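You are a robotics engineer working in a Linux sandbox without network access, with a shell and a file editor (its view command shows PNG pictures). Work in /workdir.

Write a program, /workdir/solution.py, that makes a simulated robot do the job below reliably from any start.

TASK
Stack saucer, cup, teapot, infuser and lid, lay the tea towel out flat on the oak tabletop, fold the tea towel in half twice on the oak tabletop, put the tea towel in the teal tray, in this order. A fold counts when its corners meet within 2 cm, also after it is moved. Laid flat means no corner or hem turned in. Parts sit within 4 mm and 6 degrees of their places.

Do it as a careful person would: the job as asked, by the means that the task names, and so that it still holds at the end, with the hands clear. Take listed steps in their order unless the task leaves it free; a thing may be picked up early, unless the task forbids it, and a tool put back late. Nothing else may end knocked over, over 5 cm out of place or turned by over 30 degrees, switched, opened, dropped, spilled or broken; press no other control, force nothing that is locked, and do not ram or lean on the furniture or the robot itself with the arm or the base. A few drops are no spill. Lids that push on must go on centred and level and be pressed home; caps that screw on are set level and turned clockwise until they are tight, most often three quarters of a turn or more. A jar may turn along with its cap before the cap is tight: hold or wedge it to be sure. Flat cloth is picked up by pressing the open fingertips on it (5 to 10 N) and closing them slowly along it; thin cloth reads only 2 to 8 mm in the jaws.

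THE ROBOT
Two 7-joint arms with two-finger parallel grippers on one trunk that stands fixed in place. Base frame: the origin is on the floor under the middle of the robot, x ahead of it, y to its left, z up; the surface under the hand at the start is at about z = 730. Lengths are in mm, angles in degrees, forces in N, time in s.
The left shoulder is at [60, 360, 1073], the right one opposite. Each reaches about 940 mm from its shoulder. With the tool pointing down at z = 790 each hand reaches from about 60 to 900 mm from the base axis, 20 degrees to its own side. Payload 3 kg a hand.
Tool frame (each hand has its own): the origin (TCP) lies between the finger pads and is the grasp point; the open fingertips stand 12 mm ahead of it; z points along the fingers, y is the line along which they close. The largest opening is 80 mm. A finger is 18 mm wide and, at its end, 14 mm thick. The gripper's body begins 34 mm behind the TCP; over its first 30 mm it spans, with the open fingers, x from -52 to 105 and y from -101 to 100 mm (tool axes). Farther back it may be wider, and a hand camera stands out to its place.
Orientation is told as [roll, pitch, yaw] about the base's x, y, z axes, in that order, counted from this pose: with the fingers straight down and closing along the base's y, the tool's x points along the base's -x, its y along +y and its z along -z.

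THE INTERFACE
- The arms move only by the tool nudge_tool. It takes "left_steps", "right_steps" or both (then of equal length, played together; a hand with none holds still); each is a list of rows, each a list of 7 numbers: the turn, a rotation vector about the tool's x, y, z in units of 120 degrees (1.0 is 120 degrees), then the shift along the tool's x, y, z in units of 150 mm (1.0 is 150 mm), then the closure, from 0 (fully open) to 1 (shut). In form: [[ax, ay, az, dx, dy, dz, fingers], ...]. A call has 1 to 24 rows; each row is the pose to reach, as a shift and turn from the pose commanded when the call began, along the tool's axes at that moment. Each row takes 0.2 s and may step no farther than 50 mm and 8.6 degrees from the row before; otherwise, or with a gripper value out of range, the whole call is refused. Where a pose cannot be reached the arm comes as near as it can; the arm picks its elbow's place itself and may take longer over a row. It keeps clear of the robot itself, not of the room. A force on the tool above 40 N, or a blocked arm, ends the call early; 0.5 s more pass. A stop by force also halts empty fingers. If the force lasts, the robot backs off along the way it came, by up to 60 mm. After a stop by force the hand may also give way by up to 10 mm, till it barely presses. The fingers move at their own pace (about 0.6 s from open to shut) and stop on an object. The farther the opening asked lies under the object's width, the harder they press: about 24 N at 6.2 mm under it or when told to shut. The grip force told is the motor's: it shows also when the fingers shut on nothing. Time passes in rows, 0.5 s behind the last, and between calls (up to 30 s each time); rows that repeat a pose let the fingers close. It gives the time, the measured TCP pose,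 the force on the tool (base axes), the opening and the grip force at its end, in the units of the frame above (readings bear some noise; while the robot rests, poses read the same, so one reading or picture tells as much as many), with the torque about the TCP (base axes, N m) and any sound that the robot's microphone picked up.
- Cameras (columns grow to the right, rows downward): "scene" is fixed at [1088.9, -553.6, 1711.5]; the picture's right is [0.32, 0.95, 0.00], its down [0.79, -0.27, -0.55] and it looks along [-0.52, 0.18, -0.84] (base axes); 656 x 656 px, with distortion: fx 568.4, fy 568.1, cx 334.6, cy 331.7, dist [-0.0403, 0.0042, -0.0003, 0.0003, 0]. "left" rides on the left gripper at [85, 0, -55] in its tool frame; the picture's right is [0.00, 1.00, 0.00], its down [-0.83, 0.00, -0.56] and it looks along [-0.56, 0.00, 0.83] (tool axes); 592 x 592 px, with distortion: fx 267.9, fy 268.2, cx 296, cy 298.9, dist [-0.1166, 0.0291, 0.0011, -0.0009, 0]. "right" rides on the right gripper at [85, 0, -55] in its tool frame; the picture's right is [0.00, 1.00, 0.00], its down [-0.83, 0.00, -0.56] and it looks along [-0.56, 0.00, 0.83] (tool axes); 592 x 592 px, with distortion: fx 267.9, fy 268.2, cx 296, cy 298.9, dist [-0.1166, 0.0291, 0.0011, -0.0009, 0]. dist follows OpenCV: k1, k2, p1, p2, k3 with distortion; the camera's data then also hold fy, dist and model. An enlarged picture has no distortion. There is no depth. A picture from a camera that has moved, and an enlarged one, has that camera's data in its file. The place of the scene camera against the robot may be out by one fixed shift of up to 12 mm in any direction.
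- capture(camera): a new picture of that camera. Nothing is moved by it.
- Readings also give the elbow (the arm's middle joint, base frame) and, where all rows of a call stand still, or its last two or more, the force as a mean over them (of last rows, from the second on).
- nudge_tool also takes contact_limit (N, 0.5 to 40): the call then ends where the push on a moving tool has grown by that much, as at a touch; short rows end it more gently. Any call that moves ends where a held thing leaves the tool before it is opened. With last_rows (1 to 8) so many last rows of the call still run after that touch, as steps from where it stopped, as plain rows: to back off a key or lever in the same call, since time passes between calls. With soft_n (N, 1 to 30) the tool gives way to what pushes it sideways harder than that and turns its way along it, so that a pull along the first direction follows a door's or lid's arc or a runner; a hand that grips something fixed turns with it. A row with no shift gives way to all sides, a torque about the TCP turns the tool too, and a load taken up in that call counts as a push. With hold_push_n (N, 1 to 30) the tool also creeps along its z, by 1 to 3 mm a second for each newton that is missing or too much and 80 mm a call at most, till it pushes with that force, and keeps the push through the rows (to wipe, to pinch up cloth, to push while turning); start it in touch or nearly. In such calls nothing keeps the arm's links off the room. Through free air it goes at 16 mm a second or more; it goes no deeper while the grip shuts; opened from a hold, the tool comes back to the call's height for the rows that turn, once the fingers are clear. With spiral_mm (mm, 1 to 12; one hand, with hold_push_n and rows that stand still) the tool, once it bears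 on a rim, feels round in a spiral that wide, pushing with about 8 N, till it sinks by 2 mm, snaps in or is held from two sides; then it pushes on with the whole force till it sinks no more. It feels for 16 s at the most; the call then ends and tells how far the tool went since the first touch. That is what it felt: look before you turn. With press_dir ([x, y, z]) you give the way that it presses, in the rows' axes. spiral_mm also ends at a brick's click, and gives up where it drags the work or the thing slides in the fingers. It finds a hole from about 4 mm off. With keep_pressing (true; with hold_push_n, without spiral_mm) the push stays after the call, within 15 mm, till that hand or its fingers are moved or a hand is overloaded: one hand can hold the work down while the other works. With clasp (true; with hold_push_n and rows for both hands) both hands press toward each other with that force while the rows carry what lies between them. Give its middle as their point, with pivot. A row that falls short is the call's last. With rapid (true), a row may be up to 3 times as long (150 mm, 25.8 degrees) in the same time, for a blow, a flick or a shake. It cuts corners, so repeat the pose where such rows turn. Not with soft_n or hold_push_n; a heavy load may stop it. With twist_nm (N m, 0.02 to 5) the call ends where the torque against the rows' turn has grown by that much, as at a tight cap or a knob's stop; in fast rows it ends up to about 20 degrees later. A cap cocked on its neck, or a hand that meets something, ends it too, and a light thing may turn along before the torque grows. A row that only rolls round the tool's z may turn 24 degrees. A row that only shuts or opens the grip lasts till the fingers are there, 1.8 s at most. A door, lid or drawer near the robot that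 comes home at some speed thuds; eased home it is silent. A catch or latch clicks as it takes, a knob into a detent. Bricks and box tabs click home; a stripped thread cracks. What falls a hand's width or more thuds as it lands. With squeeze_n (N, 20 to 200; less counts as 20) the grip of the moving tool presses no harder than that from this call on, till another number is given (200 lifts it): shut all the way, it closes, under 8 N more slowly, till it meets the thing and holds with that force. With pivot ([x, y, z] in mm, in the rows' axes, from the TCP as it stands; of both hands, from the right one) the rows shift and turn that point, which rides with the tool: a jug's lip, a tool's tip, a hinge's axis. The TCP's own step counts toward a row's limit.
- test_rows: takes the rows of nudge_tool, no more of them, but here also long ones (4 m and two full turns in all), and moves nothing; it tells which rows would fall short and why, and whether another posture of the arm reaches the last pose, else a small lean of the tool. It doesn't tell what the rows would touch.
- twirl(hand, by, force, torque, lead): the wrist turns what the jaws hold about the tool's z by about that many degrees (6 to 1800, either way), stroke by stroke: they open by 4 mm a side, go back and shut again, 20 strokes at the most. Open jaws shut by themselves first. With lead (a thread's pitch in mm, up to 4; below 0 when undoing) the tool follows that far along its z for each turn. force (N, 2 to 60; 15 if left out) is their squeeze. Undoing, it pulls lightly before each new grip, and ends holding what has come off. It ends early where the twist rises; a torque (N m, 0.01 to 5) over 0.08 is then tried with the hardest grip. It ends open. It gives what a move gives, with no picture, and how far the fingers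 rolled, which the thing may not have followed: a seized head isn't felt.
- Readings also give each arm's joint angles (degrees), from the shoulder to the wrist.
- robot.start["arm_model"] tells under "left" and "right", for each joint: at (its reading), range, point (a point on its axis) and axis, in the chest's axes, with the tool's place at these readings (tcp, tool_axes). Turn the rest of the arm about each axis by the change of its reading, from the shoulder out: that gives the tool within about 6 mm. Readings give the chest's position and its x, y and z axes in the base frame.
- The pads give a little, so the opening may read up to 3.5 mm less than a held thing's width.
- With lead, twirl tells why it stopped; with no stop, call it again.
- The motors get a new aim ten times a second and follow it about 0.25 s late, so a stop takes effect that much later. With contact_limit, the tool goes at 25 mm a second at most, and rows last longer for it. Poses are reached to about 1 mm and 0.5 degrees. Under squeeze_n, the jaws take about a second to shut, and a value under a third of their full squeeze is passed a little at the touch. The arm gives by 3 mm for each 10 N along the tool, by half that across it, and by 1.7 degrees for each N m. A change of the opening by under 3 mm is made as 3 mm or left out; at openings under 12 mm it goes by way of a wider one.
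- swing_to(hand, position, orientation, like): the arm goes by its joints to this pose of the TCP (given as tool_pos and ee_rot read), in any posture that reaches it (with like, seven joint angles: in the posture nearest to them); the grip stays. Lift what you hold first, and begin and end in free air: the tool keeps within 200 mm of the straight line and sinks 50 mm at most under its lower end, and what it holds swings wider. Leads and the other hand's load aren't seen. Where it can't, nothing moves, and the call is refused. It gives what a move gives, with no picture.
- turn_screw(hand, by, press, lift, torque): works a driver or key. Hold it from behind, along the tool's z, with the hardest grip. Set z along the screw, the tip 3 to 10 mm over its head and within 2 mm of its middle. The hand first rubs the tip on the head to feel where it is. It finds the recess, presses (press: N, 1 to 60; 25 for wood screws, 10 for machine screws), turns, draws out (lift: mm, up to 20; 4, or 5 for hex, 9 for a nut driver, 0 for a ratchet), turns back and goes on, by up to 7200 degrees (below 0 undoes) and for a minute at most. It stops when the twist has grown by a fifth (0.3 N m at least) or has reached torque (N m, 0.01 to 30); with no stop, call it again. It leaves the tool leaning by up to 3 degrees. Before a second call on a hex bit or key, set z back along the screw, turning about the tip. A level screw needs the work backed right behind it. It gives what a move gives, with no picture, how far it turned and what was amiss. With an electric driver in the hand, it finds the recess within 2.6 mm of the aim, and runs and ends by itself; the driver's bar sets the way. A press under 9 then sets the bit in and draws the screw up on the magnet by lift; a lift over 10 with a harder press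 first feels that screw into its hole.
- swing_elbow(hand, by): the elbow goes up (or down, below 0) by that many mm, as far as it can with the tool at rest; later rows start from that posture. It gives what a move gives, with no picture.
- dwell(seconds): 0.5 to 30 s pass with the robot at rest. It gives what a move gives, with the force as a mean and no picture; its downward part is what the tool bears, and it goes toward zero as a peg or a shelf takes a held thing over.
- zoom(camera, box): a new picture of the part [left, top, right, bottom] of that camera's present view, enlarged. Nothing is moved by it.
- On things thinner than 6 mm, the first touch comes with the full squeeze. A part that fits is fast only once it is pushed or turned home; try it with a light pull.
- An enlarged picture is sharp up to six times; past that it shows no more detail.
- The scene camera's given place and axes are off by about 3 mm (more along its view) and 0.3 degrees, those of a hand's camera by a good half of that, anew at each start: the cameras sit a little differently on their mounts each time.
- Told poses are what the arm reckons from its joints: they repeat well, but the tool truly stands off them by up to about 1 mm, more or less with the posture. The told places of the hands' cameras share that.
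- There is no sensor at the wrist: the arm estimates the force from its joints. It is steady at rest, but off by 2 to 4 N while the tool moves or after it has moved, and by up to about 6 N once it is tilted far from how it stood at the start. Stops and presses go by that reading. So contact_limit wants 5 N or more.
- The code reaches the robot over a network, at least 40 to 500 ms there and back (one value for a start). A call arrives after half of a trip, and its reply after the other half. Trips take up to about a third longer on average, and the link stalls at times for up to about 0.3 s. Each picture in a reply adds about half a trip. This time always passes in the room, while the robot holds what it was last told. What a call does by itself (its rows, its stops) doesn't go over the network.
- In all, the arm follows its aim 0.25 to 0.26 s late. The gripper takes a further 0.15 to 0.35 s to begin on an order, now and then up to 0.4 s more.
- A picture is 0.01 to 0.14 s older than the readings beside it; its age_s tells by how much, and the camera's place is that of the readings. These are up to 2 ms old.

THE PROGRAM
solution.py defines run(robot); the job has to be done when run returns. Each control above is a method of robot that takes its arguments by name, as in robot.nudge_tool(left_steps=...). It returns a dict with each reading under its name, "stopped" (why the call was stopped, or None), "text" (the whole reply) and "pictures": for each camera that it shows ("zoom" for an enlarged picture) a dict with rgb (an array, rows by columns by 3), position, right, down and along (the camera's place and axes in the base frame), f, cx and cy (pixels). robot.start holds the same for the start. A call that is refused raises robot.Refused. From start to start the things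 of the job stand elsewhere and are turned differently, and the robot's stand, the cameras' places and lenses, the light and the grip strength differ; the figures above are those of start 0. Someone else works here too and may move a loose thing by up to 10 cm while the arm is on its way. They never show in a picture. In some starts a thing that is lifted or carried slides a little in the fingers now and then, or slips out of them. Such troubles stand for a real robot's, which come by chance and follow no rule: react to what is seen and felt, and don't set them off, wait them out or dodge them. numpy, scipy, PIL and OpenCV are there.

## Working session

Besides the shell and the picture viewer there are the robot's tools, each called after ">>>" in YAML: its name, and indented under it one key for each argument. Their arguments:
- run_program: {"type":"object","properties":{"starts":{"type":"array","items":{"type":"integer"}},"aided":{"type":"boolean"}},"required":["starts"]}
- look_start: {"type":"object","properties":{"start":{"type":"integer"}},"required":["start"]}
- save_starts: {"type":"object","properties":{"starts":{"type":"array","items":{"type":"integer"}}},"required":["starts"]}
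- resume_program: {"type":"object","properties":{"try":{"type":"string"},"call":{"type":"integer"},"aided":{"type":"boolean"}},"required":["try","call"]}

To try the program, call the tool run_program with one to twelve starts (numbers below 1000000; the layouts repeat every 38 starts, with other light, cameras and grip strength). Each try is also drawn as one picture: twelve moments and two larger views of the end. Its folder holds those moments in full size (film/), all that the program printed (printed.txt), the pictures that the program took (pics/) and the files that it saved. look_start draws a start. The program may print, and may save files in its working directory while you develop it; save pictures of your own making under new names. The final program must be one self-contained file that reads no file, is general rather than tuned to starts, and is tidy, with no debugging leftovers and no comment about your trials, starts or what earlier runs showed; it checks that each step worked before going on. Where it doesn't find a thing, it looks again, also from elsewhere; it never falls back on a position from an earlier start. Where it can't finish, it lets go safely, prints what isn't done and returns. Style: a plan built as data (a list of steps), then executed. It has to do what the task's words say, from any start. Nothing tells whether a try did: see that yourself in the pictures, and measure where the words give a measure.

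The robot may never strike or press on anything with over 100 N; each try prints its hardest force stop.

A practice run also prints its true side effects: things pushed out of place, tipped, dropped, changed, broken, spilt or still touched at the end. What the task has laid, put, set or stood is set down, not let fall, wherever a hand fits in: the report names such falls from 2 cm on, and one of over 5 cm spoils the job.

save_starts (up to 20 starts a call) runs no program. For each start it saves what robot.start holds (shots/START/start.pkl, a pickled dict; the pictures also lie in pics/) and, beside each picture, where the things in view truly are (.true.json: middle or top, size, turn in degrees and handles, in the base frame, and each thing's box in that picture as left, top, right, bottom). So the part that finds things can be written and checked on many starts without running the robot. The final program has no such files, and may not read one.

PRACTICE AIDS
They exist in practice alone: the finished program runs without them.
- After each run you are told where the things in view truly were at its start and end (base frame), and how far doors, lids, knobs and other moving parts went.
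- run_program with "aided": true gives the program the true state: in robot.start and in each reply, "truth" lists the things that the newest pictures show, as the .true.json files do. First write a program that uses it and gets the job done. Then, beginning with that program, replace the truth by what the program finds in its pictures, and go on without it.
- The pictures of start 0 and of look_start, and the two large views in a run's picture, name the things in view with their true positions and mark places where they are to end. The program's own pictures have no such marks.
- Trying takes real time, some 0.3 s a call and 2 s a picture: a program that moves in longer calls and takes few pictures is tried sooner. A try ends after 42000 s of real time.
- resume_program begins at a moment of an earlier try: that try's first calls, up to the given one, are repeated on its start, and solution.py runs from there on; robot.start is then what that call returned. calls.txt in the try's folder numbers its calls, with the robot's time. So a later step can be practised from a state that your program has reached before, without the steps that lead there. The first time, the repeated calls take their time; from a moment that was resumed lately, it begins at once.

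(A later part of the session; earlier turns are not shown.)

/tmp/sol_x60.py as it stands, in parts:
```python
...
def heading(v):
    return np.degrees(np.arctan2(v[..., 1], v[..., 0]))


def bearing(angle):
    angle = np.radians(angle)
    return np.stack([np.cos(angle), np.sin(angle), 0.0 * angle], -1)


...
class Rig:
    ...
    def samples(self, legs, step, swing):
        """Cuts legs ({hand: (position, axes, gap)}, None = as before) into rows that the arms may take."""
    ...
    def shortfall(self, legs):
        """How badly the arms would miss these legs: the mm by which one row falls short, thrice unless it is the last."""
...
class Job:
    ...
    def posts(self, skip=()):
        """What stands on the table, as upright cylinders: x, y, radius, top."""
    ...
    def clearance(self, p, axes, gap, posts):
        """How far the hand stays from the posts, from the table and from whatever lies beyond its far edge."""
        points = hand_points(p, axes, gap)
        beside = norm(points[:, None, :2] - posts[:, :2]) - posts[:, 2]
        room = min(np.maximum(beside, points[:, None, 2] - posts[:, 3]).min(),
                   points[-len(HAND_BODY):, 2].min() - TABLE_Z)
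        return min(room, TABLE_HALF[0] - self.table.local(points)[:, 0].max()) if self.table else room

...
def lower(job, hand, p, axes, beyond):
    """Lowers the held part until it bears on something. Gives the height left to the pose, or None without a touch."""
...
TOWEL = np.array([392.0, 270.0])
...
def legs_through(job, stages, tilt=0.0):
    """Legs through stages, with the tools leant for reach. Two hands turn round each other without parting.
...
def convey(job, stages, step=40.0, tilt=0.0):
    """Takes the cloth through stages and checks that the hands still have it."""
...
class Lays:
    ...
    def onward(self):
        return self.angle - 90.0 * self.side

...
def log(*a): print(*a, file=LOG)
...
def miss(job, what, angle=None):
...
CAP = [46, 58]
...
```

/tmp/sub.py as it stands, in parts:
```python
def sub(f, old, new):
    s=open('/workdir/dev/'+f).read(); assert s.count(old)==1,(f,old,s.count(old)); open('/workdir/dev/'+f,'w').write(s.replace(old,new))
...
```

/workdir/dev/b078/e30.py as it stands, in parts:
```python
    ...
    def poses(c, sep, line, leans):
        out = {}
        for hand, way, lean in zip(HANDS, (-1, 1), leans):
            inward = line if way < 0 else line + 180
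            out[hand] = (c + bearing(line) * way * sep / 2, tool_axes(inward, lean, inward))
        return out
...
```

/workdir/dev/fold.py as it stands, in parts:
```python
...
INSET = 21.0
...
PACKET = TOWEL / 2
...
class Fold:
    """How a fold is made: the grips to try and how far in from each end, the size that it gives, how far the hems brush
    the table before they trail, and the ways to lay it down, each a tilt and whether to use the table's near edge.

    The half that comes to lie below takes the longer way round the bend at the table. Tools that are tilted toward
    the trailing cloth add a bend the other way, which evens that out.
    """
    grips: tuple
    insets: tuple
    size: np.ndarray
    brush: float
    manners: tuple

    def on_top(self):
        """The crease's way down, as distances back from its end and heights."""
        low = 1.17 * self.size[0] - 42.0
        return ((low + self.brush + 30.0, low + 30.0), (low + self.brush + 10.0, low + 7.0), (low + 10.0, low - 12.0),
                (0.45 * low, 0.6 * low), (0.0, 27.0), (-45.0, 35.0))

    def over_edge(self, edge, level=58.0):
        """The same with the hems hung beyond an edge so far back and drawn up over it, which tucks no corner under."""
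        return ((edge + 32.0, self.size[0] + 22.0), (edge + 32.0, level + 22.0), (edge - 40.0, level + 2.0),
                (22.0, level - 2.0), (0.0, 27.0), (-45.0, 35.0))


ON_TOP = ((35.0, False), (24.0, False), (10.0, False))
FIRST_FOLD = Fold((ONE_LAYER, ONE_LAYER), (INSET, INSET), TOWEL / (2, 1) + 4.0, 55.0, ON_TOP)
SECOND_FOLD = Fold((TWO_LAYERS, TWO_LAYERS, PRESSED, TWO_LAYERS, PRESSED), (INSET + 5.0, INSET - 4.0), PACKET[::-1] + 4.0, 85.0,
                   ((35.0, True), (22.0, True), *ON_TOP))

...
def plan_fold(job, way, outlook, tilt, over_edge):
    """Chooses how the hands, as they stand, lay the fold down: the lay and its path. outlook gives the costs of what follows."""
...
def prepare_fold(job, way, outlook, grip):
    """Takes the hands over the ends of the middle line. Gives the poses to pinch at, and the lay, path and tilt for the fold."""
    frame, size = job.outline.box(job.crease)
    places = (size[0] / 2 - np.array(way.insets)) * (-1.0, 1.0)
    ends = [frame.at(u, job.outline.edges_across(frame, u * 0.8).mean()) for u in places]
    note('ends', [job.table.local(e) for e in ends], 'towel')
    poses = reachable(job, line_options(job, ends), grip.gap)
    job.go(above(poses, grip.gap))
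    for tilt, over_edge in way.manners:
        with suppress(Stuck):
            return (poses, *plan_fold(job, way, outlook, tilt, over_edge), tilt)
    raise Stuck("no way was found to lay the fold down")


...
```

```bash
cd /workdir; cat > /tmp/f2x.py <<'EOF'
import glob,re,sys,numpy as np,ast
rows=[]
for f in sorted(sum([glob.glob('/workdir/runs/%s_*/log.txt'%r) for r in sys.argv[1:]],[])):
    step=None; tl=''; w=None; P=None; upper=None
    for l in open(f):
        m=re.search(r'> STEP (.*?) [\d.]+ \d+$',l)
        if m: step=m[1]
        m=re.search(r'> tilt ([\d.]+) (\w+)',l)
        if m: tl=m[1][:2]+m[2]
        m=re.search(r'MISS pinched (\S+) .* w (\[.*?\])',l)
        if m: P=np.array(ast.literal_eval(m[1])); w=m[2]
        m=re.search(r'MISS (fold|v_\w+|down|tray) (\S+) f1 (\S+) max (\d+)',l)
        if m and m[1]=='fold' and step=='fold the tea towel in half':
            C=np.array(ast.literal_eval(m[2])); upper=[0,1] if C[:2,2].sum()>C[2:,2].sum() else [3,2]
        if m and step=='fold the tea towel in half again' and P is not None and upper:
            C=np.array(ast.literal_eval(m[2])); lower=[3-i for i in upper]
            A=int(P[upper[1],0]>P[upper[0],0])  # onward side lies below
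            order=[upper[A],lower[A],lower[1-A],upper[1-A]]  # outer bottom, inner bottom, inner top, outer top
            C=C[order]; rows.append((m[1],int(m[4]),C)); 
            if '-q' not in sys.argv: print(f.split('/')[3][:12].replace('_start','/'),m[1],tl,w,'sp',m[4],'x',C[:,0].tolist(),'y',C[:,1].tolist(),'z',C[:,2].tolist())
for k in sorted({r[0] for r in rows}):
    X=np.array([r[2] for r in rows if r[0]==k and r[1]<32]); sp=np.array([r[1] for r in rows if r[0]==k])
    if len(X): print(k,len(sp),'<=20:',(sp<=20).sum(),'median',np.median(sp),'x',np.median(X[:,:,0],0),'sd',X[:,:,0].std(0).round(1),'|y|',np.abs(X[:,:,1]).mean(0).round(1))
EOF
python /tmp/f2x.py 069 072 113 | grep -v " down " | cut -c1-130 | tail -42
```

```text
069/577 fold  [3.8, 4.6] sp 17 x [7, 2, -1, -8] y [3, -2, 0, -1] z [1, 2, 4, 10]
069/579 fold  [3.8, 3.4] sp 17 x [11, -2, -5, -5] y [-4, 2, 5, -3] z [1, 2, 2, 4]
069/579 fold  [6.1, 3.8] sp 23 x [11, -2, -6, -3] y [-5, -11, 10, 6] z [1, 1, 3, 5]
069/582 fold  [11.3, 13.3] sp 191 x [19, 45, -86, 22] y [-72, 59, 86, -73] z [6, 1, 1, 7]
069/582 fold  [3.9, 4.3] sp 21 x [14, -2, -5, -7] y [-5, 3, 4, -2] z [1, 5, 6, 8]
069/596 fold  [5.5, 3.1] sp 29 x [16, 4, -8, -12] y [-5, 2, 2, 2] z [1, 1, 4, 5]
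069/596 fold  [3.5, 3.1] sp 20 x [10, 8, -8, -10] y [-2, 2, 2, -3] z [1, 2, 2, 3]
072/608 fold  [3.7, 3.2] sp 13 x [8, -5, -4, 1] y [-1, 2, 0, 0] z [1, 2, 3, 4]
072/608 fold  [3.2, 3.7] sp 15 x [9, -1, -2, -6] y [-1, 2, 2, -2] z [1, 1, 2, 6]
072/609 fold  [4.1, 4.6] sp 13 x [7, -1, -5, -2] y [-2, 3, 4, -4] z [1, 2, 3, 6]
072/609 fold  [3.4, 4.1] sp 12 x [9, -2, -4, -2] y [1, 3, 0, -4] z [1, 1, 2, 3]
072/610 fold  [3.8, 3.1] sp 22 x [7, -13, 1, 5] y [0, 4, 3, -7] z [1, 1, 8, 7]
072/611 fold  [6.5, 6.7] sp 15 x [9, -2, -6, -1] y [-1, 2, 1, -1] z [1, 1, 3, 5]
072/611 fold  [3.8, 3.1] sp 20 x [11, -8, -5, 2] y [-3, 4, 5, -6] z [1, 3, 5, 4]
072/615 fold  [3.4, 3.4] sp 23 x [1, 14, -9, -7] y [1, 4, -1, -4] z [1, 3, 1, 5]
072/615 fold  [3.8, 12.0] sp 114 x [21, 37, -52, -6] y [-52, 40, 35, -23] z [1, 1, 3, 1]
072/617 fold  [3.4, 3.8] sp 30 x [15, -8, -7, 0] y [15, 0, -5, -10] z [1, 1, 3, 10]
072/617 fold  [3.6, 3.1] sp 41 x [27, -9, -12, -5] y [-10, 5, 5, -1] z [1, 1, 2, 9]
072/617 fold  [3.4, 3.1] sp 43 x [28, -11, -13, -3] y [-9, 6, 7, -3] z [1, 1, 2, 10]
072/620 fold  [3.8, 3.0] sp 19 x [7, -8, -7, 8] y [3, 3, 2, -8] z [1, 1, 2, 2]
072/623 fold  [3.3, 4.4] sp 31 x [19, -7, -7, -5] y [-10, 1, 7, 3] z [1, 1, 3, 8]
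072/634 fold  [3.4, 3.3] sp 15 x [7, -4, -9, 6] y [0, 2, 0, -2] z [1, 2, 3, 6]
072/634 fold  [7.8, 3.6] sp 54 x [24, -14, -15, 5] y [-17, 22, 10, -15] z [1, 1, 1, 1]
072/634 fold  [5.0, 4.3] sp 18 x [10, -6, -8, 3] y [-2, 1, -2, 3] z [1, 1, 2, 16]
072/640 fold  [4.5, 3.4] sp 18 x [10, -5, -7, 2] y [-4, 4, 4, -4] z [1, 1, 2, 3]
072/640 fold  [3.8, 3.4] sp 16 x [8, -2, -7, 0] y [-2, 4, 2, -4] z [1, 1, 1, 7]
072/640 fold  [5.2, 4.3] sp 18 x [3, -6, -4, 8] y [0, -6, 1, 6] z [2, 5, 4, 5]
113/571 fold  [6.3, 4.3] sp 12 x [9, -3, -4, -2] y [1, -1, 1, -1] z [1, 3, 4, 5]
113/579 fold  [3.4, 4.6] sp 11 x [6, -3, -4, 1] y [-3, 2, 1, 0] z [1, 1, 2, 5]
113/579 fold  [3.8, 4.2] sp 46 x [33, -12, -11, -10] y [-10, 5, 3, 2] z [1, 1, 2, 7]
113/602 fold  [3.8, 4.6] sp 25 x [15, -5, -9, -1] y [6, 3, -3, -6] z [3, 1, 3, 7]
113/602 fold  [3.8, 3.5] sp 27 x [8, -16, 9, -1] y [-9, 1, 15, -7] z [1, 1, 4, 5]
113/610 fold  [6.6, 4.5] sp 14 x [9, -4, -5, 0] y [0, 1, 0, -1] z [1, 1, 5, 7]
113/613 fold  [4.3, 4.0] sp 17 x [8, 1, -4, -5] y [-1, -1, 1, 1] z [1, 4, 5, 12]
113/615 fold  [3.5, 4.5] sp 19 x [9, -8, 0, -1] y [0, 10, -5, -5] z [1, 1, 1, 3]
113/615 fold  [3.5, 4.6] sp 30 x [18, -10, -7, -2] y [-4, 6, -1, -1] z [1, 1, 1, 6]
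113/617 fold  [3.4, 6.1] sp 26 x [0, 13, -9, -4] y [-9, 14, -1, -5] z [1, 4, 3, 7]
113/623 fold  [7.4, 3.0] sp 16 x [6, -4, 2, -4] y [0, 5, -3, -2] z [1, 2, 2, 15]
113/634 fold  [5.4, 4.6] sp 22 x [-1, 0, -9, 10] y [-6, 8, 4, -7] z [1, 2, 20, 13]
113/634 fold  [4.3, 4.8] sp 141 x [26, -7, -35, 16] y [-49, 14, 79, -44] z [1, 1, 1, 1]
down 45 <=20: 23 median 20.0 x [ 9. -2. -6. -4.] sd [4.9 5.5 3.6 4.8] |y| [3.2 3.4 3.  2.9]
fold 45 <=20: 24 median 20.0 x [ 9. -3. -6. -2.] sd [4.4 5.9 3.7 4.8] |y| [3.5 3.5 2.9 3.4]
```

```bash
cd /workdir; cat > /tmp/ed4.py <<'EOF'
import sys; sys.path.insert(0,'/tmp')
from sub import *
f='fold.py'
sub(f,'''    """How a fold is made: the grips to try and how far in from each end, the size that it gives, how far the hems brush
    the table before they trail, and the ways to lay it down, each a tilt and whether to use the table's near edge.

    The half that comes to lie below takes the longer way round the bend at the table. Tools that are tilted toward
    the trailing cloth add a bend the other way, which evens that out.
    """
    grips: tuple
    insets: tuple
''','''    """How a fold is made: the grips to try, how far in from each end and off the middle, the size that it gives, how far
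    the hems brush the table before they trail, and the ways to lay it down (a tilt, and whether over the table's edge).

    The half that comes to lie below takes the longer way round the bend at the table, so it is given more cloth.
    Tools that are tilted toward the trailing cloth add a bend the other way, which also evens that out.
    """
    grips: tuple
    insets: tuple
    bias: float
''')
sub(f,'(INSET, INSET), TOWEL','(INSET, INSET), 0.0, TOWEL')
sub(f,'(INSET + 5.0, INSET - 4.0), PACKET[::-1] + 4.0, 85.0,\n                   ((35','(INSET + 5.0, INSET - 4.0), 2.5, PACKET[::-1] + 4.0,\n                   85.0, ((35')
sub(f,'''            return (poses, *plan_fold(job, way, outlook, tilt, over_edge), tilt)
''','''            lay, path = plan_fold(job, way, outlook, tilt, over_edge)
            shift = bearing(heading(poses["right"][0] - poses["left"][0]) + 90.0 * lay.side) * way.bias
            return {hand: (p + shift, axes) for hand, (p, axes) in poses.items()}, lay, path, tilt
''')
EOF
python /tmp/ed4.py; cat > dev/x61.py <<'EOF'

def variants(job, lay, path, tilt, span):
    way = SECOND_FOLD
    if path[0][0] != path[1][0]: return
    edge = path[0][0] - 32.0
    for name, p, t in (('low', way.over_edge(edge, 34.0), 12.0), ('high', way.over_edge(edge, 76.0), 48.0), ('std', path, tilt)):
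        stages = [lay.stages(span, ((60.0, path[0][1] + 5.0),))[0]] + lay.stages(span, p)[:-1]
        legs = legs_through(job, stages, t * lay.side); posts = job.posts()
        if min(job.clearance(q, a, 20.0, posts) for row in job.rig.samples(legs, 60.0, 30.0)[1:] for q, a, _ in row.values()) > 8.0 and job.rig.shortfall(legs) < 30:
            convey(job, stages, 28.0, t * lay.side); miss(job, 'v_' + name, lay.onward())
_run = run
def run(robot):
    try: _run(robot)
    except Exception:
        import traceback; log(traceback.format_exc())
CAP[:] = [42, 54]
EOF
bash dev/b.sh x61; cd /tmp; python /workdir/dev/mock.py 3 | tail -5 & python /workdir/dev/mock.py 9 | tail -5; wait
```

```text
   > FAILED lay the tea towel out flat a corner or hem of the towel is turned in 382.20
3 state put_away sim s 640 calls 338 cpu 41
   > FAILED lay the tea towel out flat a corner or hem of the towel is turned in 407.00
9 state put_away sim s 680 calls 341 cpu 41
```

>>> run_program:
  starts: [684,685,687,688,689,691,693,696,699,702,710,716]
  aided: true

```text
start 684: the program ran to its end; ended at 827 s after 508 calls; force stops 0; side effects: none; picture: runs/116_start684/film.png
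truly, at the start (base frame, mm): blue-rimmed saucer middle [385.0, -170.0, 741.0], turned -90.0 degrees; wide teacup middle [520.0, -170.0, 759.0], turned 90.0 degrees; little teapot middle [608.0, -93.0, 770.0], turned -90.0 degrees; tea infuser middle [455.0, -47.0, 758.0], turned -90.0 degrees; teapot lid middle [368.0, -47.0, 748.0], turned -90.0 degrees; tea towel middle [549.0, -422.0, 750.0], its own corners [[488.0, -400.0, 737.0], [448.0, -464.0, 731.0], [528.0, -448.0, 758.0], [670.0, -305.0, 731.0]], 26% lying open; oak tabletop top [561.0, -400.0, 730.0], turned -90.0 degrees; basket top [493.0, -701.0, 734.0], turned -92.0 degrees; wooden tea tray middle [490.0, -122.0, 737.0], turned -90.0 degrees; teal tray middle [493.0, -701.0, 747.0], turned -92.0 degrees
truly, at the end (base frame, mm): blue-rimmed saucer middle [385.0, -170.0, 741.0], turned -90.0 degrees; wide teacup middle [370.0, -171.0, 764.0], turned -177.0 degrees; little teapot middle [385.0, -170.0, 817.0], turned -179.0 degrees; tea infuser middle [384.0, -169.0, 837.0], turned -93.0 degrees; teapot lid middle [385.0, -169.0, 869.0], turned -94.0 degrees; tea towel middle [410.0, -385.0, 746.0], its own corners [[443.0, -465.0, 731.0], [497.0, -336.0, 731.0], [477.0, -346.0, 731.0], [463.0, -441.0, 738.0]], 20% lying open; oak tabletop top [561.0, -400.0, 730.0], turned -90.0 degrees; basket top [493.0, -701.0, 734.0], turned -92.0 degrees; teal tray middle [493.0, -701.0, 747.0], turned -92.0 degrees
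truly, parts that move: coffee mill drawer slides from 0 (shut) to 70 (open) mm: -0 at the start, -0 to -0 on the way, -0 at the end; coffee mill crank turns from 0 (shut) to 360 (open) degrees: -0 at the start, -0 to -0 on the way, -0 at the end
Not done: lay the tea towel out flat
Not done: fold the tea towel in half
Not done: fold the tea towel in half again
Not done: put the tea towel in the teal tray

start 685: the program ran to its end; ended at 807 s after 449 calls; force stops 0; side effects: none; picture: runs/116_start685/film.png
truly, at the start (base frame, mm): blue-rimmed saucer middle [531.0, 170.0, 741.0], turned -88.0 degrees; wide teacup middle [665.0, 174.0, 759.0], turned 92.0 degrees; little teapot middle [751.0, 253.0, 770.0], turned -88.0 degrees; tea infuser middle [597.0, 295.0, 758.0], turned -88.0 degrees; teapot lid middle [510.0, 292.0, 748.0], turned -88.0 degrees; tea towel middle [680.0, -69.0, 749.0], its own corners [[616.0, -49.0, 731.0], [600.0, -128.0, 740.0], [612.0, -90.0, 790.0], [763.0, 44.0, 731.0]], 27% lying open; oak tabletop top [711.0, -50.0, 730.0], turned -90.0 degrees; basket top [643.0, -353.0, 734.0], turned -91.0 degrees; wooden tea tray middle [634.0, 221.0, 737.0], turned -88.0 degrees; teal tray middle [643.0, -353.0, 747.0], turned -91.0 degrees
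truly, at the end (base frame, mm): blue-rimmed saucer middle [531.0, 170.0, 741.0], turned -88.0 degrees; wide teacup middle [516.0, 171.0, 764.0], turned -178.0 degrees; little teapot middle [530.0, 173.0, 817.0], turned -178.0 degrees; tea infuser middle [529.0, 173.0, 837.0], turned -89.0 degrees; teapot lid middle [529.0, 173.0, 869.0], turned -88.0 degrees; tea towel middle [701.0, -87.0, 746.0], its own corners [[634.0, -74.0, 732.0], [515.0, -50.0, 731.0], [733.0, -73.0, 731.0], [775.0, -80.0, 732.0]], 30% lying open; oak tabletop top [711.0, -50.0, 730.0], turned -90.0 degrees; basket top [643.0, -353.0, 734.0], turned -91.0 degrees
truly, parts that move: coffee mill drawer slides from 0 (shut) to 70 (open) mm: -0 at the start, -0 to -0 on the way, -0 at the end
Not done: lay the tea towel out flat
Not done: fold the tea towel in half
Not done: fold the tea towel in half again
Not done: put the tea towel in the teal tray

start 687: the program ran to its end; ended at 1184 s after 647 calls; force stops 0; side effects: none; picture: runs/116_start687/film.png
truly, at the start (base frame, mm): blue-rimmed saucer middle [435.0, 180.0, 741.0], turned -90.0 degrees; wide teacup middle [570.0, 180.0, 759.0], turned 90.0 degrees; little teapot middle [658.0, 257.0, 770.0], turned -90.0 degrees; tea infuser middle [505.0, 303.0, 758.0], turned -90.0 degrees; teapot lid middle [418.0, 303.0, 748.0], turned -90.0 degrees; tea towel middle [617.0, -49.0, 748.0], its own corners [[552.0, -31.0, 731.0], [529.0, -118.0, 742.0], [539.0, -50.0, 770.0], [708.0, 47.0, 731.0]], 29% lying open; oak tabletop top [611.0, -50.0, 730.0], turned -90.0 degrees; basket top [537.0, -345.0, 734.0], turned -93.0 degrees; teal tray middle [537.0, -345.0, 747.0], turned -93.0 degrees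; wooden tea tray middle [540.0, 228.0, 737.0], turned -90.0 degrees; pepper mill middle [1000.0, 460.0, 960.0], turned 0.0 degrees; coffee mill middle [1040.0, 220.0, 982.0], turned 0.0 degrees
truly, at the end (base frame, mm): blue-rimmed saucer middle [435.0, 180.0, 741.0], turned -90.0 degrees; wide teacup middle [421.0, 179.0, 764.0], turned -178.0 degrees; little teapot middle [434.0, 179.0, 817.0], turned -177.0 degrees; tea infuser middle [435.0, 180.0, 837.0], turned -90.0 degrees; teapot lid middle [434.0, 180.0, 869.0], turned -90.0 degrees; tea towel middle [565.0, -63.0, 732.0], its own corners [[477.0, -190.0, 731.0], [459.0, 61.0, 733.0], [460.0, 61.0, 731.0], [486.0, -211.0, 731.0]], 51% lying open; oak tabletop top [611.0, -50.0, 730.0], turned -90.0 degrees; basket top [537.0, -345.0, 734.0], turned -93.0 degrees
truly, parts that move: coffee mill drawer slides from 0 (shut) to 70 (open) mm: -0 at the start, -0 to -0 on the way, -0 at the end
Not done: lay the tea towel out flat
Not done: fold the tea towel in half
Not done: fold the tea towel in half again
Not done: put the tea towel in the teal tray

start 688: the program ran to its end; ended at 46 s after 24 calls; force stops 0; side effects: none; picture: runs/116_start688/film.png
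truly, at the start (base frame, mm): blue-rimmed saucer middle [435.0, -170.0, 741.0], turned -90.0 degrees; wide teacup middle [570.0, -170.0, 759.0], turned 90.0 degrees; little teapot middle [658.0, -93.0, 770.0], turned -90.0 degrees; tea infuser middle [505.0, -47.0, 758.0], turned -90.0 degrees; teapot lid middle [418.0, -47.0, 748.0], turned -90.0 degrees; tea towel middle [592.0, -403.0, 752.0], its own corners [[519.0, -380.0, 735.0], [491.0, -449.0, 731.0], [581.0, -465.0, 762.0], [677.0, -289.0, 731.0]], 21% lying open; oak tabletop top [611.0, -400.0, 730.0], turned -90.0 degrees; basket top [490.0, -695.0, 734.0], turned -95.0 degrees; wooden tea tray middle [540.0, -122.0, 737.0], turned -90.0 degrees; teal tray middle [490.0, -695.0, 747.0], turned -95.0 degrees
truly, at the end (base frame, mm): blue-rimmed saucer middle [435.0, -170.0, 741.0], turned -90.0 degrees; wide teacup middle [570.0, -170.0, 759.0], turned 90.0 degrees; little teapot middle [658.0, -93.0, 770.0], turned -90.0 degrees; tea infuser middle [505.0, -47.0, 758.0], turned -90.0 degrees; teapot lid middle [418.0, -47.0, 748.0], turned -90.0 degrees; tea towel middle [592.0, -403.0, 752.0], its own corners [[519.0, -380.0, 735.0], [491.0, -449.0, 731.0], [581.0, -465.0, 762.0], [677.0, -289.0, 731.0]], 21% lying open; oak tabletop top [611.0, -400.0, 730.0], turned -90.0 degrees; basket top [490.0, -695.0, 734.0], turned -95.0 degrees; teal tray middle [490.0, -695.0, 747.0], turned -95.0 degrees
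Not done: find the table and the things on it
Not done: stand the cup on the saucer
Not done: stand the teapot on the cup
Not done: put the infuser in the teapot
Not done: put the lid on the infuser
Not done: find where the teal tray leaves room
Not done: lay the tea towel out flat
Not done: fold the tea towel in half
Not done: fold the tea towel in half again
Not done: put the tea towel in the teal tray

start 689: the program ran to its end; ended at 925 s after 540 calls; force stops 0; side effects: none; picture: runs/116_start689/film.png
truly, at the start (base frame, mm): blue-rimmed saucer middle [435.0, -170.0, 741.0], turned -90.0 degrees; wide teacup middle [570.0, -170.0, 759.0], turned 90.0 degrees; little teapot middle [658.0, -93.0, 770.0], turned -90.0 degrees; tea infuser middle [505.0, -47.0, 758.0], turned -90.0 degrees; teapot lid middle [418.0, -47.0, 748.0], turned -90.0 degrees; tea towel middle [579.0, -414.0, 753.0], its own corners [[542.0, -364.0, 732.0], [471.0, -417.0, 731.0], [526.0, -453.0, 768.0], [708.0, -379.0, 749.0]], 22% lying open; oak tabletop top [611.0, -400.0, 730.0], turned -90.0 degrees; basket top [543.0, -700.0, 734.0], turned -89.0 degrees; wooden tea tray middle [540.0, -122.0, 737.0], turned -90.0 degrees; teal tray middle [543.0, -700.0, 747.0], turned -89.0 degrees
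truly, at the end (base frame, mm): blue-rimmed saucer middle [432.0, -169.0, 741.0], turned -91.0 degrees; wide teacup middle [417.0, -169.0, 764.0], turned 179.0 degrees; little teapot middle [430.0, -169.0, 817.0], turned 179.0 degrees; tea infuser middle [428.0, -170.0, 837.0], turned -97.0 degrees; teapot lid middle [427.0, -170.0, 869.0], turned -92.0 degrees; tea towel middle [403.0, -426.0, 733.0], its own corners [[407.0, -298.0, 732.0], [464.0, -570.0, 731.0], [584.0, -486.0, 732.0], [454.0, -275.0, 744.0]], 55% lying open; oak tabletop top [611.0, -400.0, 730.0], turned -90.0 degrees; basket top [543.0, -700.0, 734.0], turned -89.0 degrees; teal tray middle [543.0, -700.0, 747.0], turned -89.0 degrees
truly, parts that move: coffee mill drawer slides from 0 (shut) to 70 (open) mm: -0 at the start, -0 to -0 on the way, -0 at the end
Not done: lay the tea towel out flat
Not done: fold the tea towel in half
Not done: fold the tea towel in half again
Not done: put the tea towel in the teal tray

start 691: the program ran to its end; ended at 752 s after 461 calls; force stops 0; side effects: none; picture: runs/116_start691/film.png
truly, at the start (base frame, mm): blue-rimmed saucer middle [485.0, 230.0, 741.0], turned -90.0 degrees; wide teacup middle [620.0, 230.0, 759.0], turned 90.0 degrees; little teapot middle [708.0, 307.0, 770.0], turned -90.0 degrees; tea infuser middle [555.0, 353.0, 758.0], turned -90.0 degrees; teapot lid middle [468.0, 353.0, 748.0], turned -90.0 degrees; tea towel middle [563.0, -13.0, 751.0], its own corners [[523.0, -12.0, 731.0], [498.0, -99.0, 731.0], [528.0, -78.0, 798.0], [597.0, 124.0, 731.0]], 25% lying open; oak tabletop top [661.0, 0.0, 730.0], turned -90.0 degrees; basket top [622.0, -304.0, 734.0], turned -93.0 degrees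; wooden tea tray middle [590.0, 278.0, 737.0], turned -90.0 degrees; teal tray middle [622.0, -304.0, 747.0], turned -93.0 degrees
truly, at the end (base frame, mm): blue-rimmed saucer middle [485.0, 230.0, 741.0], turned -90.0 degrees; wide teacup middle [500.0, 231.0, 764.0], turned -2.0 degrees; little teapot middle [485.0, 232.0, 817.0], turned -3.0 degrees; tea infuser middle [486.0, 231.0, 837.0], turned -90.0 degrees; teapot lid middle [486.0, 231.0, 869.0], turned -90.0 degrees; tea towel middle [638.0, -91.0, 735.0], its own corners [[541.0, -29.0, 731.0], [574.0, -22.0, 736.0], [544.0, -18.0, 734.0], [543.0, -22.0, 732.0]], 26% lying open; oak tabletop top [661.0, 0.0, 730.0], turned -90.0 degrees; basket top [622.0, -304.0, 734.0], turned -93.0 degrees
truly, parts that move: coffee mill drawer slides from 0 (shut) to 70 (open) mm: -0 at the start, -0 to -0 on the way, -0 at the end
Not done: lay the tea towel out flat
Not done: fold the tea towel in half
Not done: fold the tea towel in half again
Not done: put the tea towel in the teal tray

start 693: the program ran to its end; ended at 815 s after 524 calls; force stops 0; side effects: none; picture: runs/116_start693/film.png
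truly, at the start (base frame, mm): blue-rimmed saucer middle [392.0, 81.0, 741.0], turned -45.0 degrees; wide teacup middle [488.0, 177.0, 759.0], turned 135.0 degrees; little teapot middle [496.0, 293.0, 770.0], turned -45.0 degrees; tea infuser middle [355.0, 218.0, 758.0], turned -45.0 degrees; teapot lid middle [293.0, 156.0, 748.0], turned -45.0 degrees; tea towel middle [660.0, 25.0, 748.0], its own corners [[592.0, -4.0, 736.0], [619.0, -82.0, 735.0], [700.0, -25.0, 761.0], [654.0, 120.0, 731.0]], 24% lying open; oak tabletop top [680.0, 43.0, 730.0], turned -45.0 degrees; basket top [825.0, -234.0, 734.0], turned -44.0 degrees; coffee mill drawer middle [811.0, 518.0, 944.0], slid to -0.0 (shut 0.0, open 70.0); coffee mill middle [792.0, 537.0, 982.0], turned 45.0 degrees; wooden tea tray middle [433.0, 190.0, 737.0], turned -45.0 degrees; coffee mill crank middle [833.0, 578.0, 1088.0], turned to -0.0 degrees (shut 0.0, open 360.0); pepper mill middle [594.0, 679.0, 960.0], turned 45.0 degrees; pepper mill crank middle [619.0, 704.0, 1044.0], turned to 0.0 degrees (shut 0.0, open 360.0); teal tray middle [825.0, -234.0, 747.0], turned -44.0 degrees; sponge middle [955.0, 559.0, 916.0], turned -145.0 degrees
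truly, at the end (base frame, mm): blue-rimmed saucer middle [393.0, 81.0, 741.0], turned -45.0 degrees; wide teacup middle [383.0, 73.0, 764.0], turned -137.0 degrees; little teapot middle [393.0, 83.0, 817.0], turned -134.0 degrees; tea infuser middle [393.0, 83.0, 837.0], turned -45.0 degrees; teapot lid middle [393.0, 83.0, 869.0], turned -45.0 degrees; tea towel middle [653.0, 29.0, 745.0], its own corners [[651.0, 59.0, 731.0], [748.0, 50.0, 731.0], [631.0, -58.0, 733.0], [722.0, -23.0, 733.0]], 30% lying open; oak tabletop top [680.0, 43.0, 730.0], turned -45.0 degrees; basket top [825.0, -234.0, 734.0], turned -44.0 degrees; pepper mill middle [594.0, 679.0, 960.0], turned 45.0 degrees; pepper mill crank middle [619.0, 704.0, 1044.0], turned to 0.0 degrees (shut 0.0, open 360.0)
truly, parts that move: coffee mill drawer slides from 0 (shut) to 70 (open) mm: -0 at the start, -0 to -0 on the way, -0 at the end; coffee mill crank turns from 0 (shut) to 360 (open) degrees: -0 at the start, -0 to -0 on the way, -0 at the end; pepper mill crank turns from 0 (shut) to 360 (open) degrees: 0 at the start, 0 to 0 on the way, 0 at the end
Not done: lay the tea towel out flat
Not done: fold the tea towel in half
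Not done: fold the tea towel in half again
Not done: put the tea towel in the teal tray

start 696: the program ran to its end; ended at 905 s after 514 calls; force stops 1, the hardest at 43 N; side effects: none; picture: runs/116_start696/film.png
truly, at the start (base frame, mm): blue-rimmed saucer middle [392.0, 152.0, 741.0], turned -45.0 degrees; wide teacup middle [488.0, 248.0, 759.0], turned 135.0 degrees; little teapot middle [496.0, 364.0, 770.0], turned -45.0 degrees; tea infuser middle [355.0, 288.0, 758.0], turned -45.0 degrees; teapot lid middle [293.0, 227.0, 748.0], turned -45.0 degrees; tea towel middle [610.0, 62.0, 748.0], its own corners [[541.0, 33.0, 731.0], [546.0, -38.0, 731.0], [641.0, -14.0, 759.0], [624.0, 179.0, 752.0]], 24% lying open; oak tabletop top [680.0, 114.0, 730.0], turned -45.0 degrees; basket top [817.0, -166.0, 734.0], turned -47.0 degrees; wooden tea tray middle [433.0, 260.0, 737.0], turned -45.0 degrees
truly, at the end (base frame, mm): blue-rimmed saucer middle [394.0, 152.0, 741.0], turned -45.0 degrees; wide teacup middle [385.0, 140.0, 764.0], turned -135.0 degrees; little teapot middle [397.0, 150.0, 817.0], turned -135.0 degrees; tea infuser middle [397.0, 148.0, 837.0], turned -42.0 degrees; teapot lid middle [397.0, 147.0, 869.0], turned -94.0 degrees; tea towel middle [676.0, 92.0, 747.0], its own corners [[693.0, 82.0, 732.0], [657.0, 60.0, 731.0], [557.0, -23.0, 741.0], [612.0, 73.0, 736.0]], 23% lying open; oak tabletop top [680.0, 114.0, 730.0], turned -45.0 degrees; basket top [817.0, -166.0, 734.0], turned -47.0 degrees; pepper mill middle [594.0, 750.0, 960.0], turned 45.0 degrees; pepper mill crank middle [619.0, 774.0, 1044.0], turned to 0.0 degrees (shut 0.0, open 360.0)
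truly, parts that move: pepper mill crank turns from 0 (shut) to 360 (open) degrees: 0 at the start, 0 to 0 on the way, 0 at the end; coffee mill drawer slides from 0 (shut) to 70 (open) mm: -0 at the start, -0 to -0 on the way, -0 at the end
Not done: lay the tea towel out flat
Not done: fold the tea towel in half
Not done: fold the tea towel in half again
Not done: put the tea towel in the teal tray

start 699: the program ran to its end; ended at 799 s after 486 calls; force stops 0; side effects: none; picture: runs/116_start699/film.png
truly, at the start (base frame, mm): blue-rimmed saucer middle [414.0, 166.0, 741.0], turned -92.0 degrees; wide teacup middle [549.0, 160.0, 759.0], turned 88.0 degrees; little teapot middle [740.0, 212.0, 769.0], turned 54.0 degrees; tea infuser middle [489.0, 286.0, 758.0], turned -92.0 degrees; teapot lid middle [402.0, 289.0, 748.0], turned -92.0 degrees; tea towel middle [527.0, -35.0, 750.0], its own corners [[473.0, -10.0, 731.0], [429.0, -97.0, 744.0], [514.0, -85.0, 774.0], [612.0, 63.0, 731.0]], 26% lying open; oak tabletop top [611.0, -50.0, 730.0], turned -90.0 degrees; basket top [533.0, -353.0, 734.0], turned -93.0 degrees; teal tray middle [533.0, -353.0, 747.0], turned -93.0 degrees; wooden tea tray middle [521.0, 209.0, 737.0], turned -92.0 degrees; lock cover middle [830.0, -228.0, 623.0], turned -90.0 degrees; cover board middle [790.0, -288.0, 607.0], turned -90.0 degrees
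truly, at the end (base frame, mm): blue-rimmed saucer middle [422.0, 165.0, 741.0], turned -93.0 degrees; wide teacup middle [409.0, 165.0, 764.0], turned 180.0 degrees; little teapot middle [424.0, 163.0, 817.0], turned -180.0 degrees; tea infuser middle [424.0, 165.0, 837.0], turned -93.0 degrees; teapot lid middle [423.0, 165.0, 869.0], turned -92.0 degrees; tea towel middle [580.0, -35.0, 751.0], its own corners [[649.0, -122.0, 731.0], [613.0, -3.0, 731.0], [637.0, -10.0, 731.0], [484.0, -84.0, 731.0]], 21% lying open; oak tabletop top [611.0, -50.0, 730.0], turned -90.0 degrees; basket top [533.0, -353.0, 734.0], turned -93.0 degrees
truly, parts that move: coffee mill drawer slides from 0 (shut) to 70 (open) mm: -0 at the start, -0 to -0 on the way, -0 at the end
Not done: lay the tea towel out flat
Not done: fold the tea towel in half
Not done: fold the tea towel in half again
Not done: put the tea towel in the teal tray

start 702: the program ran to its end; ended at 1035 s after 568 calls; force stops 0; side effects: none; picture: runs/116_start702/film.png
truly, at the start (base frame, mm): blue-rimmed saucer middle [392.0, 81.0, 741.0], turned -45.0 degrees; wide teacup middle [488.0, 177.0, 759.0], turned 135.0 degrees; little teapot middle [496.0, 293.0, 770.0], turned -45.0 degrees; tea infuser middle [355.0, 218.0, 758.0], turned -45.0 degrees; teapot lid middle [293.0, 156.0, 748.0], turned -45.0 degrees; tea towel middle [692.0, 53.0, 752.0], its own corners [[620.0, 16.0, 732.0], [612.0, -27.0, 733.0], [711.0, 10.0, 749.0], [774.0, 180.0, 731.0]], 23% lying open; oak tabletop top [680.0, 43.0, 730.0], turned -45.0 degrees; basket top [851.0, -217.0, 734.0], turned -45.0 degrees; wooden tea tray middle [433.0, 190.0, 737.0], turned -45.0 degrees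; coffee mill drawer middle [811.0, 518.0, 944.0], slid to -0.0 (shut 0.0, open 70.0); coffee mill middle [792.0, 537.0, 982.0], turned 45.0 degrees; teal tray middle [851.0, -217.0, 747.0], turned -45.0 degrees; pepper mill middle [594.0, 679.0, 960.0], turned 45.0 degrees
truly, at the end (base frame, mm): blue-rimmed saucer middle [399.0, 86.0, 741.0], turned -44.0 degrees; wide teacup middle [389.0, 79.0, 764.0], turned -142.0 degrees; little teapot middle [399.0, 88.0, 817.0], turned -142.0 degrees; tea infuser middle [401.0, 87.0, 837.0], turned -45.0 degrees; teapot lid middle [401.0, 87.0, 869.0], turned -45.0 degrees; tea towel middle [651.0, 3.0, 732.0], its own corners [[680.0, -159.0, 732.0], [486.0, 33.0, 733.0], [488.0, 35.0, 731.0], [678.0, -157.0, 731.0]], 49% lying open; oak tabletop top [680.0, 43.0, 730.0], turned -45.0 degrees; basket top [851.0, -217.0, 734.0], turned -45.0 degrees; pepper mill middle [594.0, 679.0, 960.0], turned 45.0 degrees; pepper mill crank middle [619.0, 704.0, 1044.0], turned to 0.0 degrees (shut 0.0, open 360.0)
truly, parts that move: coffee mill drawer slides from 0 (shut) to 70 (open) mm: -0 at the start, -0 to -0 on the way, -0 at the end; pepper mill crank turns from 0 (shut) to 360 (open) degrees: 0 at the start, 0 to 0 on the way, 0 at the end; coffee mill crank turns from 0 (shut) to 360 (open) degrees: -0 at the start, -0 to -0 on the way, -0 at the end
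Not done: lay the tea towel out flat
Not done: fold the tea towel in half
Not done: fold the tea towel in half again
Not done: put the tea towel in the teal tray

start 710: the program ran to its end; ended at 793 s after 490 calls; force stops 0; side effects: none; picture: runs/116_start710/film.png
truly, at the start (base frame, mm): blue-rimmed saucer middle [332.0, 182.0, 741.0], turned -91.0 degrees; wide teacup middle [467.0, 179.0, 759.0], turned 89.0 degrees; little teapot middle [556.0, 253.0, 770.0], turned -91.0 degrees; tea infuser middle [405.0, 304.0, 758.0], turned -91.0 degrees; teapot lid middle [318.0, 306.0, 748.0], turned -91.0 degrees; tea towel middle [415.0, -69.0, 750.0], its own corners [[339.0, -57.0, 732.0], [306.0, -119.0, 733.0], [409.0, -115.0, 754.0], [488.0, 39.0, 731.0]], 23% lying open; oak tabletop top [511.0, -50.0, 730.0], turned -90.0 degrees; basket top [436.0, -351.0, 734.0], turned -90.0 degrees; wooden tea tray middle [438.0, 228.0, 737.0], turned -91.0 degrees; teal tray middle [436.0, -351.0, 747.0], turned -90.0 degrees; pepper mill middle [900.0, 460.0, 960.0], turned 0.0 degrees; coffee mill middle [940.0, 220.0, 982.0], turned 0.0 degrees
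truly, at the end (base frame, mm): blue-rimmed saucer middle [332.0, 182.0, 741.0], turned -91.0 degrees; wide teacup middle [318.0, 181.0, 764.0], turned -174.0 degrees; little teapot middle [330.0, 182.0, 817.0], turned 6.0 degrees; tea towel middle [400.0, -109.0, 753.0], its own corners [[453.0, -130.0, 734.0], [452.0, -74.0, 733.0], [414.0, -57.0, 742.0], [411.0, -222.0, 736.0]], 15% lying open; oak tabletop top [511.0, -50.0, 730.0], turned -90.0 degrees; basket top [436.0, -351.0, 734.0], turned -90.0 degrees
truly, parts that move: coffee mill drawer slides from 0 (shut) to 70 (open) mm: -0 at the start, -0 to -0 on the way, -0 at the end; coffee mill crank turns from 0 (shut) to 360 (open) degrees: -0 at the start, -0 to -0 on the way, -0 at the end; pepper mill crank turns from 0 (shut) to 360 (open) degrees: 0 at the start, 0 to 0 on the way, 0 at the end
Not done: lay the tea towel out flat
Not done: fold the tea towel in half
Not done: fold the tea towel in half again
Not done: put the tea towel in the teal tray

start 716: the program ran to its end; ended at 921 s after 553 calls; force stops 1, the hardest at 53 N; side effects: none; picture: runs/116_start716/film.png
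truly, at the start (base frame, mm): blue-rimmed saucer middle [324.0, -133.0, 741.0], turned -86.0 degrees; wide teacup middle [459.0, -124.0, 759.0], turned 94.0 degrees; little teapot middle [544.0, 5.0, 771.0], turned 4.0 degrees; tea infuser middle [385.0, -6.0, 758.0], turned -86.0 degrees; teapot lid middle [299.0, -12.0, 748.0], turned -86.0 degrees; tea towel middle [474.0, -356.0, 747.0], its own corners [[418.0, -342.0, 735.0], [388.0, -444.0, 738.0], [404.0, -369.0, 766.0], [535.0, -228.0, 731.0]], 30% lying open; oak tabletop top [511.0, -350.0, 730.0], turned -90.0 degrees; basket top [416.0, -652.0, 734.0], turned -86.0 degrees; teal tray middle [416.0, -652.0, 747.0], turned -86.0 degrees; wooden tea tray middle [426.0, -78.0, 737.0], turned -86.0 degrees; pepper mill middle [900.0, 160.0, 960.0], turned 0.0 degrees; coffee mill middle [940.0, -80.0, 982.0], turned 0.0 degrees; coffee mill drawer middle [940.0, -107.0, 944.0], slid to -0.0 (shut 0.0, open 70.0); coffee mill crank middle [998.0, -80.0, 1088.0], turned to -0.0 degrees (shut 0.0, open 360.0)
truly, at the end (base frame, mm): blue-rimmed saucer middle [324.0, -127.0, 741.0], turned -87.0 degrees; wide teacup middle [311.0, -128.0, 764.0], turned -179.0 degrees; little teapot middle [326.0, -128.0, 817.0], turned 179.0 degrees; tea infuser middle [325.0, -129.0, 837.0], turned -131.0 degrees; teapot lid middle [324.0, -129.0, 869.0], turned -86.0 degrees; tea towel middle [441.0, -371.0, 740.0], its own corners [[416.0, -483.0, 733.0], [420.0, -489.0, 731.0], [432.0, -407.0, 731.0], [346.0, -391.0, 731.0]], 31% lying open; oak tabletop top [511.0, -350.0, 730.0], turned -90.0 degrees; basket top [416.0, -652.0, 734.0], turned -86.0 degrees; teal tray middle [416.0, -652.0, 747.0], turned -86.0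 degrees
truly, parts that move: coffee mill drawer slides from 0 (shut) to 70 (open) mm: -0 at the start, -0 to -0 on the way, -0 at the end; coffee mill crank turns from 0 (shut) to 360 (open) degrees: -0 at the start, -0 to -0 on the way, -0 at the end
Not done: lay the tea towel out flat
Not done: fold the tea towel in half
Not done: fold the tea towel in half again
Not done: put the tea towel in the teal tray
```

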